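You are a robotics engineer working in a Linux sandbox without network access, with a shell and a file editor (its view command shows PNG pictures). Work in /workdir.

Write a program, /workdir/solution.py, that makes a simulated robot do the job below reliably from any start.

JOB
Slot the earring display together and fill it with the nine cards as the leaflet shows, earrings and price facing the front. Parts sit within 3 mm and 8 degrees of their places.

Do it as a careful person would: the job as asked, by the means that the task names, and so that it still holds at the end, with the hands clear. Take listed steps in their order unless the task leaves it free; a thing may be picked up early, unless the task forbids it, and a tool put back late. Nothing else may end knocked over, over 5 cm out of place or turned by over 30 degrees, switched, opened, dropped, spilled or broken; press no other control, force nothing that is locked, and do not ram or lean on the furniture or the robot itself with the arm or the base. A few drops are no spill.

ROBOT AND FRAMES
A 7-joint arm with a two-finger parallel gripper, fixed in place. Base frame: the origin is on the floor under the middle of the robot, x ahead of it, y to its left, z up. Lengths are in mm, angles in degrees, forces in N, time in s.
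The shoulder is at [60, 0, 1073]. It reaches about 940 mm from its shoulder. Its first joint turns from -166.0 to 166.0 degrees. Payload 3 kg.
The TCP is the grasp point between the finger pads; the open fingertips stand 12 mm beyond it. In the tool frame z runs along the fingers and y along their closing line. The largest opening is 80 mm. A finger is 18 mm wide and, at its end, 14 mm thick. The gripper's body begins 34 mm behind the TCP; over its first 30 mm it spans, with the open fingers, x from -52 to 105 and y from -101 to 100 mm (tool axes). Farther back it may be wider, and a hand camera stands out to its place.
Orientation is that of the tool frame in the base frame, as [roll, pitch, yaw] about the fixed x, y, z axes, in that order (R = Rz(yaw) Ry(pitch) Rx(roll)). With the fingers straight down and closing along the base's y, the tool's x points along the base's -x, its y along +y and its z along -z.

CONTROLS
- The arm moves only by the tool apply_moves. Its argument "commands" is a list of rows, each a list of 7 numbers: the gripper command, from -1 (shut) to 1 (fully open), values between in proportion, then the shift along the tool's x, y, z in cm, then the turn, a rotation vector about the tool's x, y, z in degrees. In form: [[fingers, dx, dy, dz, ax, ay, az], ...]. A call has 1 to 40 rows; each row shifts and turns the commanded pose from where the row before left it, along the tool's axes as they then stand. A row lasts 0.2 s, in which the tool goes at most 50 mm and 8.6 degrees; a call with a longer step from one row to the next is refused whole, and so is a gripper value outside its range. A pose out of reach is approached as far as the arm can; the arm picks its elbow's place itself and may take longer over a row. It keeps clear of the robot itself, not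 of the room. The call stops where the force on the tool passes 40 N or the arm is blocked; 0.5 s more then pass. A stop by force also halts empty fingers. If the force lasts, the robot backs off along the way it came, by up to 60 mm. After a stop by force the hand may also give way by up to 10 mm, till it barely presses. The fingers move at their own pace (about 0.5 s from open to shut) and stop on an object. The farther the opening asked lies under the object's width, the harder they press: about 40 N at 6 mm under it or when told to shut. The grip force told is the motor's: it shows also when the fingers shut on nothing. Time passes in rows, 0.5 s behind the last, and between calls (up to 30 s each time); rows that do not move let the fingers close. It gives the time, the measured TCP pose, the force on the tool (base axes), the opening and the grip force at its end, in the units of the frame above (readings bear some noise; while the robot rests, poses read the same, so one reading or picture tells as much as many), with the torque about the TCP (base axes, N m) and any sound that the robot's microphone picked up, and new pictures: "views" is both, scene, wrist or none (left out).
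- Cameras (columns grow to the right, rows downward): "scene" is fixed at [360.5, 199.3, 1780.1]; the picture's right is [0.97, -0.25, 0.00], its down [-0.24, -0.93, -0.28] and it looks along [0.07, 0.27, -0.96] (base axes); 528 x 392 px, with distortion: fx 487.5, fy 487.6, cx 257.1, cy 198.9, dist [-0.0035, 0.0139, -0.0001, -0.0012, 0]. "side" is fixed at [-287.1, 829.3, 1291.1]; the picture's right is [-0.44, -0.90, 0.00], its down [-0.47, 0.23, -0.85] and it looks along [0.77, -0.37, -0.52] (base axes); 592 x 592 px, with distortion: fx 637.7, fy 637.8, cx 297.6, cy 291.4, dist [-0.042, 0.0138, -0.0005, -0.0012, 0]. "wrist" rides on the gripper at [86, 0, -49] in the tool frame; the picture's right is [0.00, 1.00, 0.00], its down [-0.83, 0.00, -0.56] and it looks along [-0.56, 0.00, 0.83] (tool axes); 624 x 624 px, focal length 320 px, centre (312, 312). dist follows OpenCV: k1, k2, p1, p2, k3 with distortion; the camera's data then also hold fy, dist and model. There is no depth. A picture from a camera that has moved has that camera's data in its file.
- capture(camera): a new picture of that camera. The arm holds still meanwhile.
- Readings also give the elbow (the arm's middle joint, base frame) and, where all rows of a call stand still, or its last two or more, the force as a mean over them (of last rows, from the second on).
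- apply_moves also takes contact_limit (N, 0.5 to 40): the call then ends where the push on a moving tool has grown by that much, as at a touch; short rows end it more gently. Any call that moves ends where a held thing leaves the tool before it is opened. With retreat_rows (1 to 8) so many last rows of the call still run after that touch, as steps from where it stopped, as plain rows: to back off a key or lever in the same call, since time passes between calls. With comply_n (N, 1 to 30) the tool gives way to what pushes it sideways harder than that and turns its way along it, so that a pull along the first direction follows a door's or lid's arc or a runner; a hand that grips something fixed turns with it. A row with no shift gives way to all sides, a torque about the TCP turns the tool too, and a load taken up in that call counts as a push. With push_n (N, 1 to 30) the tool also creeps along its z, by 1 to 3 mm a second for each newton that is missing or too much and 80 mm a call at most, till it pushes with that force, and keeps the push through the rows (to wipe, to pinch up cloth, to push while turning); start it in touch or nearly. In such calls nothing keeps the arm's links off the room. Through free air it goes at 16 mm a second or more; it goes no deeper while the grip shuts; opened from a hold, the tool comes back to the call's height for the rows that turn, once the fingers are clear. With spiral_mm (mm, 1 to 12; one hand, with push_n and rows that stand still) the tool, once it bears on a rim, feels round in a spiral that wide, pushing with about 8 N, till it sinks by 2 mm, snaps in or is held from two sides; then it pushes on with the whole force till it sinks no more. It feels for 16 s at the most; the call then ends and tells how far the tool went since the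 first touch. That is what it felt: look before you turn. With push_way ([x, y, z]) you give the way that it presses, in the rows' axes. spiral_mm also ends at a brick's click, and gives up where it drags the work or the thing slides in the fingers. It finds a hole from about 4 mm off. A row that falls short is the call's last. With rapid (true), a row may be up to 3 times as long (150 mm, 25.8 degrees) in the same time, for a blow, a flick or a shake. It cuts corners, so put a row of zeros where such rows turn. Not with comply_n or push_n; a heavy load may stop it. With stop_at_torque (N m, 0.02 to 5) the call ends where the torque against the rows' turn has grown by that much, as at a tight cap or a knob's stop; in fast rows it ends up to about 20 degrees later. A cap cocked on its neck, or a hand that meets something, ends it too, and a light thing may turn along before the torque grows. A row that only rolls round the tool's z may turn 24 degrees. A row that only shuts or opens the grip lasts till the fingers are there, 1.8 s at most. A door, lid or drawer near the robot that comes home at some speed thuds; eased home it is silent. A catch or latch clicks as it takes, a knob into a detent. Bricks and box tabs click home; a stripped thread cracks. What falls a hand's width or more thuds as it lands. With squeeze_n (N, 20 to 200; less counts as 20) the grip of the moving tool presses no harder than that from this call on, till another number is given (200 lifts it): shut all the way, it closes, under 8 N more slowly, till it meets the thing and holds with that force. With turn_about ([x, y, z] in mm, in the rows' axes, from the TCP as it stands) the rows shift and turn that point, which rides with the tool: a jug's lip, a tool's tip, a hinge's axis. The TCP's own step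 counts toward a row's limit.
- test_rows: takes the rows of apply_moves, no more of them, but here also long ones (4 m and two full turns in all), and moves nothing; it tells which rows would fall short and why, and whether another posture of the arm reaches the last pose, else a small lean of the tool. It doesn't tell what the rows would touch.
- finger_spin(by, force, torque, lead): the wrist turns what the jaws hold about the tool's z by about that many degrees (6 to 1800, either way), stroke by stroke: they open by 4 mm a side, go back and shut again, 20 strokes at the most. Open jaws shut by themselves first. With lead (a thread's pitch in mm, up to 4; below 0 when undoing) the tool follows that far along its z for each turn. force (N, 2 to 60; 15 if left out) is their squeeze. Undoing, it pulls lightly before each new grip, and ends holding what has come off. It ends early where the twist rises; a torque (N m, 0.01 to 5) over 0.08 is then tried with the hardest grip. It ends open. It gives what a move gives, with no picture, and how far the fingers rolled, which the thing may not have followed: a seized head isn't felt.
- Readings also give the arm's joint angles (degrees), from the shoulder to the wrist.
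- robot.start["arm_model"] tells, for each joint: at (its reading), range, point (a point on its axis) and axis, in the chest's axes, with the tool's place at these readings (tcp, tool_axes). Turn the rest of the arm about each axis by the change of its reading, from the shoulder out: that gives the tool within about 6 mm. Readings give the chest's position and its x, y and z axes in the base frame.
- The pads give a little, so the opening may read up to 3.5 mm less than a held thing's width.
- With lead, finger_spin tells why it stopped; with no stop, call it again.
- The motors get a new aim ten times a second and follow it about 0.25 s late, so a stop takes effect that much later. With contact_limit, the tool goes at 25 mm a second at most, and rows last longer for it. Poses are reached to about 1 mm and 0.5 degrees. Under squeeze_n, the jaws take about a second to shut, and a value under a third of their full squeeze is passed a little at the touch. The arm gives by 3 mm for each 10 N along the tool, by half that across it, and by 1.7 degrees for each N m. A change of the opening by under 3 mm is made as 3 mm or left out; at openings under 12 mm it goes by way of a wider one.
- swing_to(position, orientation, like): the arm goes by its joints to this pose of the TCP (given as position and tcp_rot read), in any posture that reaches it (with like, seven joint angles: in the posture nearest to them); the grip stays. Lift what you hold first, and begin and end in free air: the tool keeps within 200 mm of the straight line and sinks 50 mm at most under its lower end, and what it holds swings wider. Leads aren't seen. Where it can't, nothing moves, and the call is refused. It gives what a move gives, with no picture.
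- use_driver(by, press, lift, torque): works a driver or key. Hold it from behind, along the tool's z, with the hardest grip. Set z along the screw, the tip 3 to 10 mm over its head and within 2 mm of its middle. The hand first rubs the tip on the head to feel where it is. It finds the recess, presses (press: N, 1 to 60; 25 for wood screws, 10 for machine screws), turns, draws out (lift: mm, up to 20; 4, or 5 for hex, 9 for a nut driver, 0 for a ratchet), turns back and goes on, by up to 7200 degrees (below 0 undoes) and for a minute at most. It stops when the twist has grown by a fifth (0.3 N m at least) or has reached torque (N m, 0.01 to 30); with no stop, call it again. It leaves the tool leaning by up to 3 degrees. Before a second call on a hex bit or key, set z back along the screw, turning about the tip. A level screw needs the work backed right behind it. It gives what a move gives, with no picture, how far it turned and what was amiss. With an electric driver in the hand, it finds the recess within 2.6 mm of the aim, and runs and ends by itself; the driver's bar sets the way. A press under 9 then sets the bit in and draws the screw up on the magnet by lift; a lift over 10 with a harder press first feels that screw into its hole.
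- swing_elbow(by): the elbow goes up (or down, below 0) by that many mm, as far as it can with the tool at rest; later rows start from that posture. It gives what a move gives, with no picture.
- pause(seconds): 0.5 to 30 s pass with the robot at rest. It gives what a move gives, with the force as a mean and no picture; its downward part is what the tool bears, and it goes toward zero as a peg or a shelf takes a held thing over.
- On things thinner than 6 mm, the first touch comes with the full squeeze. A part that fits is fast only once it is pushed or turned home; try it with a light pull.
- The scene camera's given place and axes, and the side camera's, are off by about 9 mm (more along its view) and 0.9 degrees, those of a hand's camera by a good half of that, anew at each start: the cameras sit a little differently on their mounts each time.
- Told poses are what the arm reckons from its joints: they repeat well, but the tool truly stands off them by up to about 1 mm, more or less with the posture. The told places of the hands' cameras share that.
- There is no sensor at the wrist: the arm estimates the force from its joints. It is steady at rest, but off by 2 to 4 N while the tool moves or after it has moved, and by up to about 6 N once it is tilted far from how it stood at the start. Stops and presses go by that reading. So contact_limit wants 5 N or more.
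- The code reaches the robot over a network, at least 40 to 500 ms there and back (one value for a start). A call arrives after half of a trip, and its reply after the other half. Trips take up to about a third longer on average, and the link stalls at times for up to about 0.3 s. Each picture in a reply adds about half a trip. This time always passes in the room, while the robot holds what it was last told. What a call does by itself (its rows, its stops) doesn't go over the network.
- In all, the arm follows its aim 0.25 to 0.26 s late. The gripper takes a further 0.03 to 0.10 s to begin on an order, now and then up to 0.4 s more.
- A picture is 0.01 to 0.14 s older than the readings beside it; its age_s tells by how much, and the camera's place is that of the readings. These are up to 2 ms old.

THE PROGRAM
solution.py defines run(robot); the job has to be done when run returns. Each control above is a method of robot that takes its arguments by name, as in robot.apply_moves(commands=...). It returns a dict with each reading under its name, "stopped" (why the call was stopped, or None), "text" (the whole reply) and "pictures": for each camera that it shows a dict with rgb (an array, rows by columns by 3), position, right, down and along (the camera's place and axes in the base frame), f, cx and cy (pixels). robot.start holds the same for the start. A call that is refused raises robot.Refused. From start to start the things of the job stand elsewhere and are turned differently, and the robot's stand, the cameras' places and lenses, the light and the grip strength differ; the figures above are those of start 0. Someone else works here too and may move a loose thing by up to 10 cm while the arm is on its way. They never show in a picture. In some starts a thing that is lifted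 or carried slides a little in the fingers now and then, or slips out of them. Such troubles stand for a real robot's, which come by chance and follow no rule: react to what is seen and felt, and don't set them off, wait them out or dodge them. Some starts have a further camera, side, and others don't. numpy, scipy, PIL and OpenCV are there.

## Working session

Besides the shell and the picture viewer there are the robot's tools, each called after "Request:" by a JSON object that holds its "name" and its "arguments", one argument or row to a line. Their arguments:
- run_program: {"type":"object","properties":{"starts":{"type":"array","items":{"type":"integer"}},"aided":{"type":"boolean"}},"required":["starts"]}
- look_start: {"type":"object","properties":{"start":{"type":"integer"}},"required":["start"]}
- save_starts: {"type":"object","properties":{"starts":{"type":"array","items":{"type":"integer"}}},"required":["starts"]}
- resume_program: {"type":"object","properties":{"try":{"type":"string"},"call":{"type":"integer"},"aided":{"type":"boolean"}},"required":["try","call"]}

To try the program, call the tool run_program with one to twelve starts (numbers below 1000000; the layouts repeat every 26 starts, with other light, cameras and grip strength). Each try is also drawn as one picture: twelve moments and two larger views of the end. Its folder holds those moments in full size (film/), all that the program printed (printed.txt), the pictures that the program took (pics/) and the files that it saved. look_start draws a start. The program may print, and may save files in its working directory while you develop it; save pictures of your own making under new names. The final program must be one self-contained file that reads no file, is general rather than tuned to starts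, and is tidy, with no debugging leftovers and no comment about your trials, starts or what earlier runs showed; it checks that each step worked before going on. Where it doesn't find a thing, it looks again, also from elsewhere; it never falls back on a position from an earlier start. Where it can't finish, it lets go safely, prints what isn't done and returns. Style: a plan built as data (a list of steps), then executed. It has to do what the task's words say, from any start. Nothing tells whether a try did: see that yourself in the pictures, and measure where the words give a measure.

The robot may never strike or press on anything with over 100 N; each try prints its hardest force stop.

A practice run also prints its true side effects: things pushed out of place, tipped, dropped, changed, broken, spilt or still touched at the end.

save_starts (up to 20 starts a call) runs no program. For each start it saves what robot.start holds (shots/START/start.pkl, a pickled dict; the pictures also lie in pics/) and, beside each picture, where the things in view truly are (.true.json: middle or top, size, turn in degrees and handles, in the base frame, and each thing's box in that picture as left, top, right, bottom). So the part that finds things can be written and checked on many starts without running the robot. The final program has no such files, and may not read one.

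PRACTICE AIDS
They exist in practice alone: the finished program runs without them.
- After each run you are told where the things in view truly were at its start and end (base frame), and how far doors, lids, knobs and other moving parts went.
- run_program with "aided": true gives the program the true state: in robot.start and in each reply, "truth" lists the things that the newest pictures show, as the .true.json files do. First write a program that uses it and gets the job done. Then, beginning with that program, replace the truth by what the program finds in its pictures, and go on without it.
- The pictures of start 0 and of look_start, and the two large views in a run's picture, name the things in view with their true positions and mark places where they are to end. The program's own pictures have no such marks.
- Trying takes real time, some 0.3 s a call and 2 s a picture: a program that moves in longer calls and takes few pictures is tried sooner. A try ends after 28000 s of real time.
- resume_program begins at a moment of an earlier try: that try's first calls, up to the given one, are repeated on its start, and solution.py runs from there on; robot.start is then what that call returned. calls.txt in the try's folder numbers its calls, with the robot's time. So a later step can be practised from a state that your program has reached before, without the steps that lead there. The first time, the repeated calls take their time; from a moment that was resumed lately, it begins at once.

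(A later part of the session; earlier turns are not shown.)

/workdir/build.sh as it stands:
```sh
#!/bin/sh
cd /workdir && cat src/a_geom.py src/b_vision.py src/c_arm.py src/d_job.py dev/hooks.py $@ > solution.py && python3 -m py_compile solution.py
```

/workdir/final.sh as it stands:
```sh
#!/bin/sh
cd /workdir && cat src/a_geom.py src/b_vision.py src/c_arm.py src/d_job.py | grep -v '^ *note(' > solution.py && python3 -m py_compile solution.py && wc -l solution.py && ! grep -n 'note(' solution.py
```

```bash
cd /workdir && ./final.sh && cat dev/x_drop.py dev/x_full.py
```

```text
1988 solution.py

# ======== induced drops (practice only)
import os as _os
_rng=np.random.default_rng(int.from_bytes(_os.urandom(4),'little'))
_DROP={}          # step name -> fraction of the carry
_now=[None]
_put=Job.put
def _drop_put(self,spot):
    name=_now[0]
    if name in _DROP and norm(spot.T[:3,3]-self.seat(next(s for s in PLAN if s.name==name)).T[:3,3])<1:
        u=_DROP.pop(name); arm=self.arm; follow=Arm.follow
        def dropping(a,path,*oo,**o):
            Arm.follow=follow
            k=int(np.clip(round(u*(len(path)-1)),1,len(path)-1)); path=list(path[:k+3]); path+=[path[-1]]*2
            steps=[inv(x)@y for x,y in zip(path,path[1:])]
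            rows=[[(0 if i<k-1 else a.held.shape.width+10)/40-1,*map(float,s[:3,3]/10),*map(float,rotvec(s))] for i,s in enumerate(steps)]
            held,a.held=a.held,None
            for f in range(0,len(rows),40): a.read(a.robot.apply_moves(commands=rows[f:f+40]))
            note('DROP',name,u,apply(inv(self.tray),(path[k]@held.T)[:3,3]))
            a.grip(0)
            raise Mishap(f"the {held.shape.name} slipped out of the fingers")
        Arm.follow=dropping
    return _put(self,spot)
Job.put=_drop_put
_attempt=Job.attempt
def _named(self,step):
    _now[0]=step.name; return _attempt(self,step)
Job.attempt=_named

for _c in CARDS:
    _DROP[f"{_c} card of the {_rng.choice(list(ROWS))} row"]=_rng.uniform(0.05,0.7)
```

Request:
{"name": "run_program", "arguments": {
  "starts": [77]
}}

```text
start 77: the program ran to its end; ended at 1177 s after 593 calls; force stops 0; side effects: none; picture: runs/067_start77/film.png
truly, at the start (base frame, mm): stepped side middle [253.0, 684.0, 805.0], turned -135.0 degrees; stepped side middle [285.0, 716.0, 805.0], turned -135.0 degrees; slotted rail middle [132.0, 595.0, 769.0], turned -52.0 degrees; pink display card middle [547.0, 308.0, 795.0], turned -45.0 degrees; teal display card middle [601.0, 254.0, 795.0], turned -45.0 degrees; black display card middle [654.0, 201.0, 795.0], turned -45.0 degrees; slotted rail middle [188.0, 615.0, 769.0], turned -46.0 degrees; teal display card middle [636.0, 289.0, 795.0], turned -45.0 degrees; black display card middle [689.0, 236.0, 795.0], turned -45.0 degrees; pink display card middle [582.0, 343.0, 795.0], turned -45.0 degrees; slotted rail middle [220.0, 647.0, 769.0], turned -45.0 degrees; black display card middle [725.0, 271.0, 795.0], turned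 -45.0 degrees; pink display card middle [618.0, 378.0, 795.0], turned -45.0 degrees; teal display card middle [671.0, 325.0, 795.0], turned -45.0 degrees; price plaque middle [568.0, 221.0, 776.0], turned -45.0 degrees; ring cone middle [567.0, 168.0, 784.0], turned 56.0 degrees
truly, at the end (base frame, mm): stepped side middle [360.0, 530.0, 809.0], turned -45.0 degrees; stepped side middle [487.0, 402.0, 809.0], turned -45.0 degrees; slotted rail middle [394.0, 436.0, 794.0], turned -45.0 degrees; pink display card middle [342.0, 483.0, 830.0], turned -45.0 degrees; teal display card middle [391.0, 434.0, 830.0], turned -45.0 degrees; black display card middle [441.0, 383.0, 830.0], turned -45.0 degrees; slotted rail middle [423.0, 465.0, 824.0], turned -45.0 degrees; teal display card middle [370.0, 512.0, 860.0], turned -45.0 degrees; black display card middle [420.0, 461.0, 860.0], turned -45.0 degrees; pink display card middle [469.0, 412.0, 860.0], turned -45.0 degrees; slotted rail middle [451.0, 493.0, 854.0], turned -45.0 degrees; black display card middle [399.0, 540.0, 890.0], turned -45.0 degrees; pink display card middle [447.0, 491.0, 890.0], turned -45.0 degrees; teal display card middle [497.0, 440.0, 890.0], turned -45.0 degrees; price plaque middle [365.0, 407.0, 780.0], turned -45.0 degrees; ring cone middle [294.0, 481.0, 798.0], turned 71.0 degrees
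All is in place.
```

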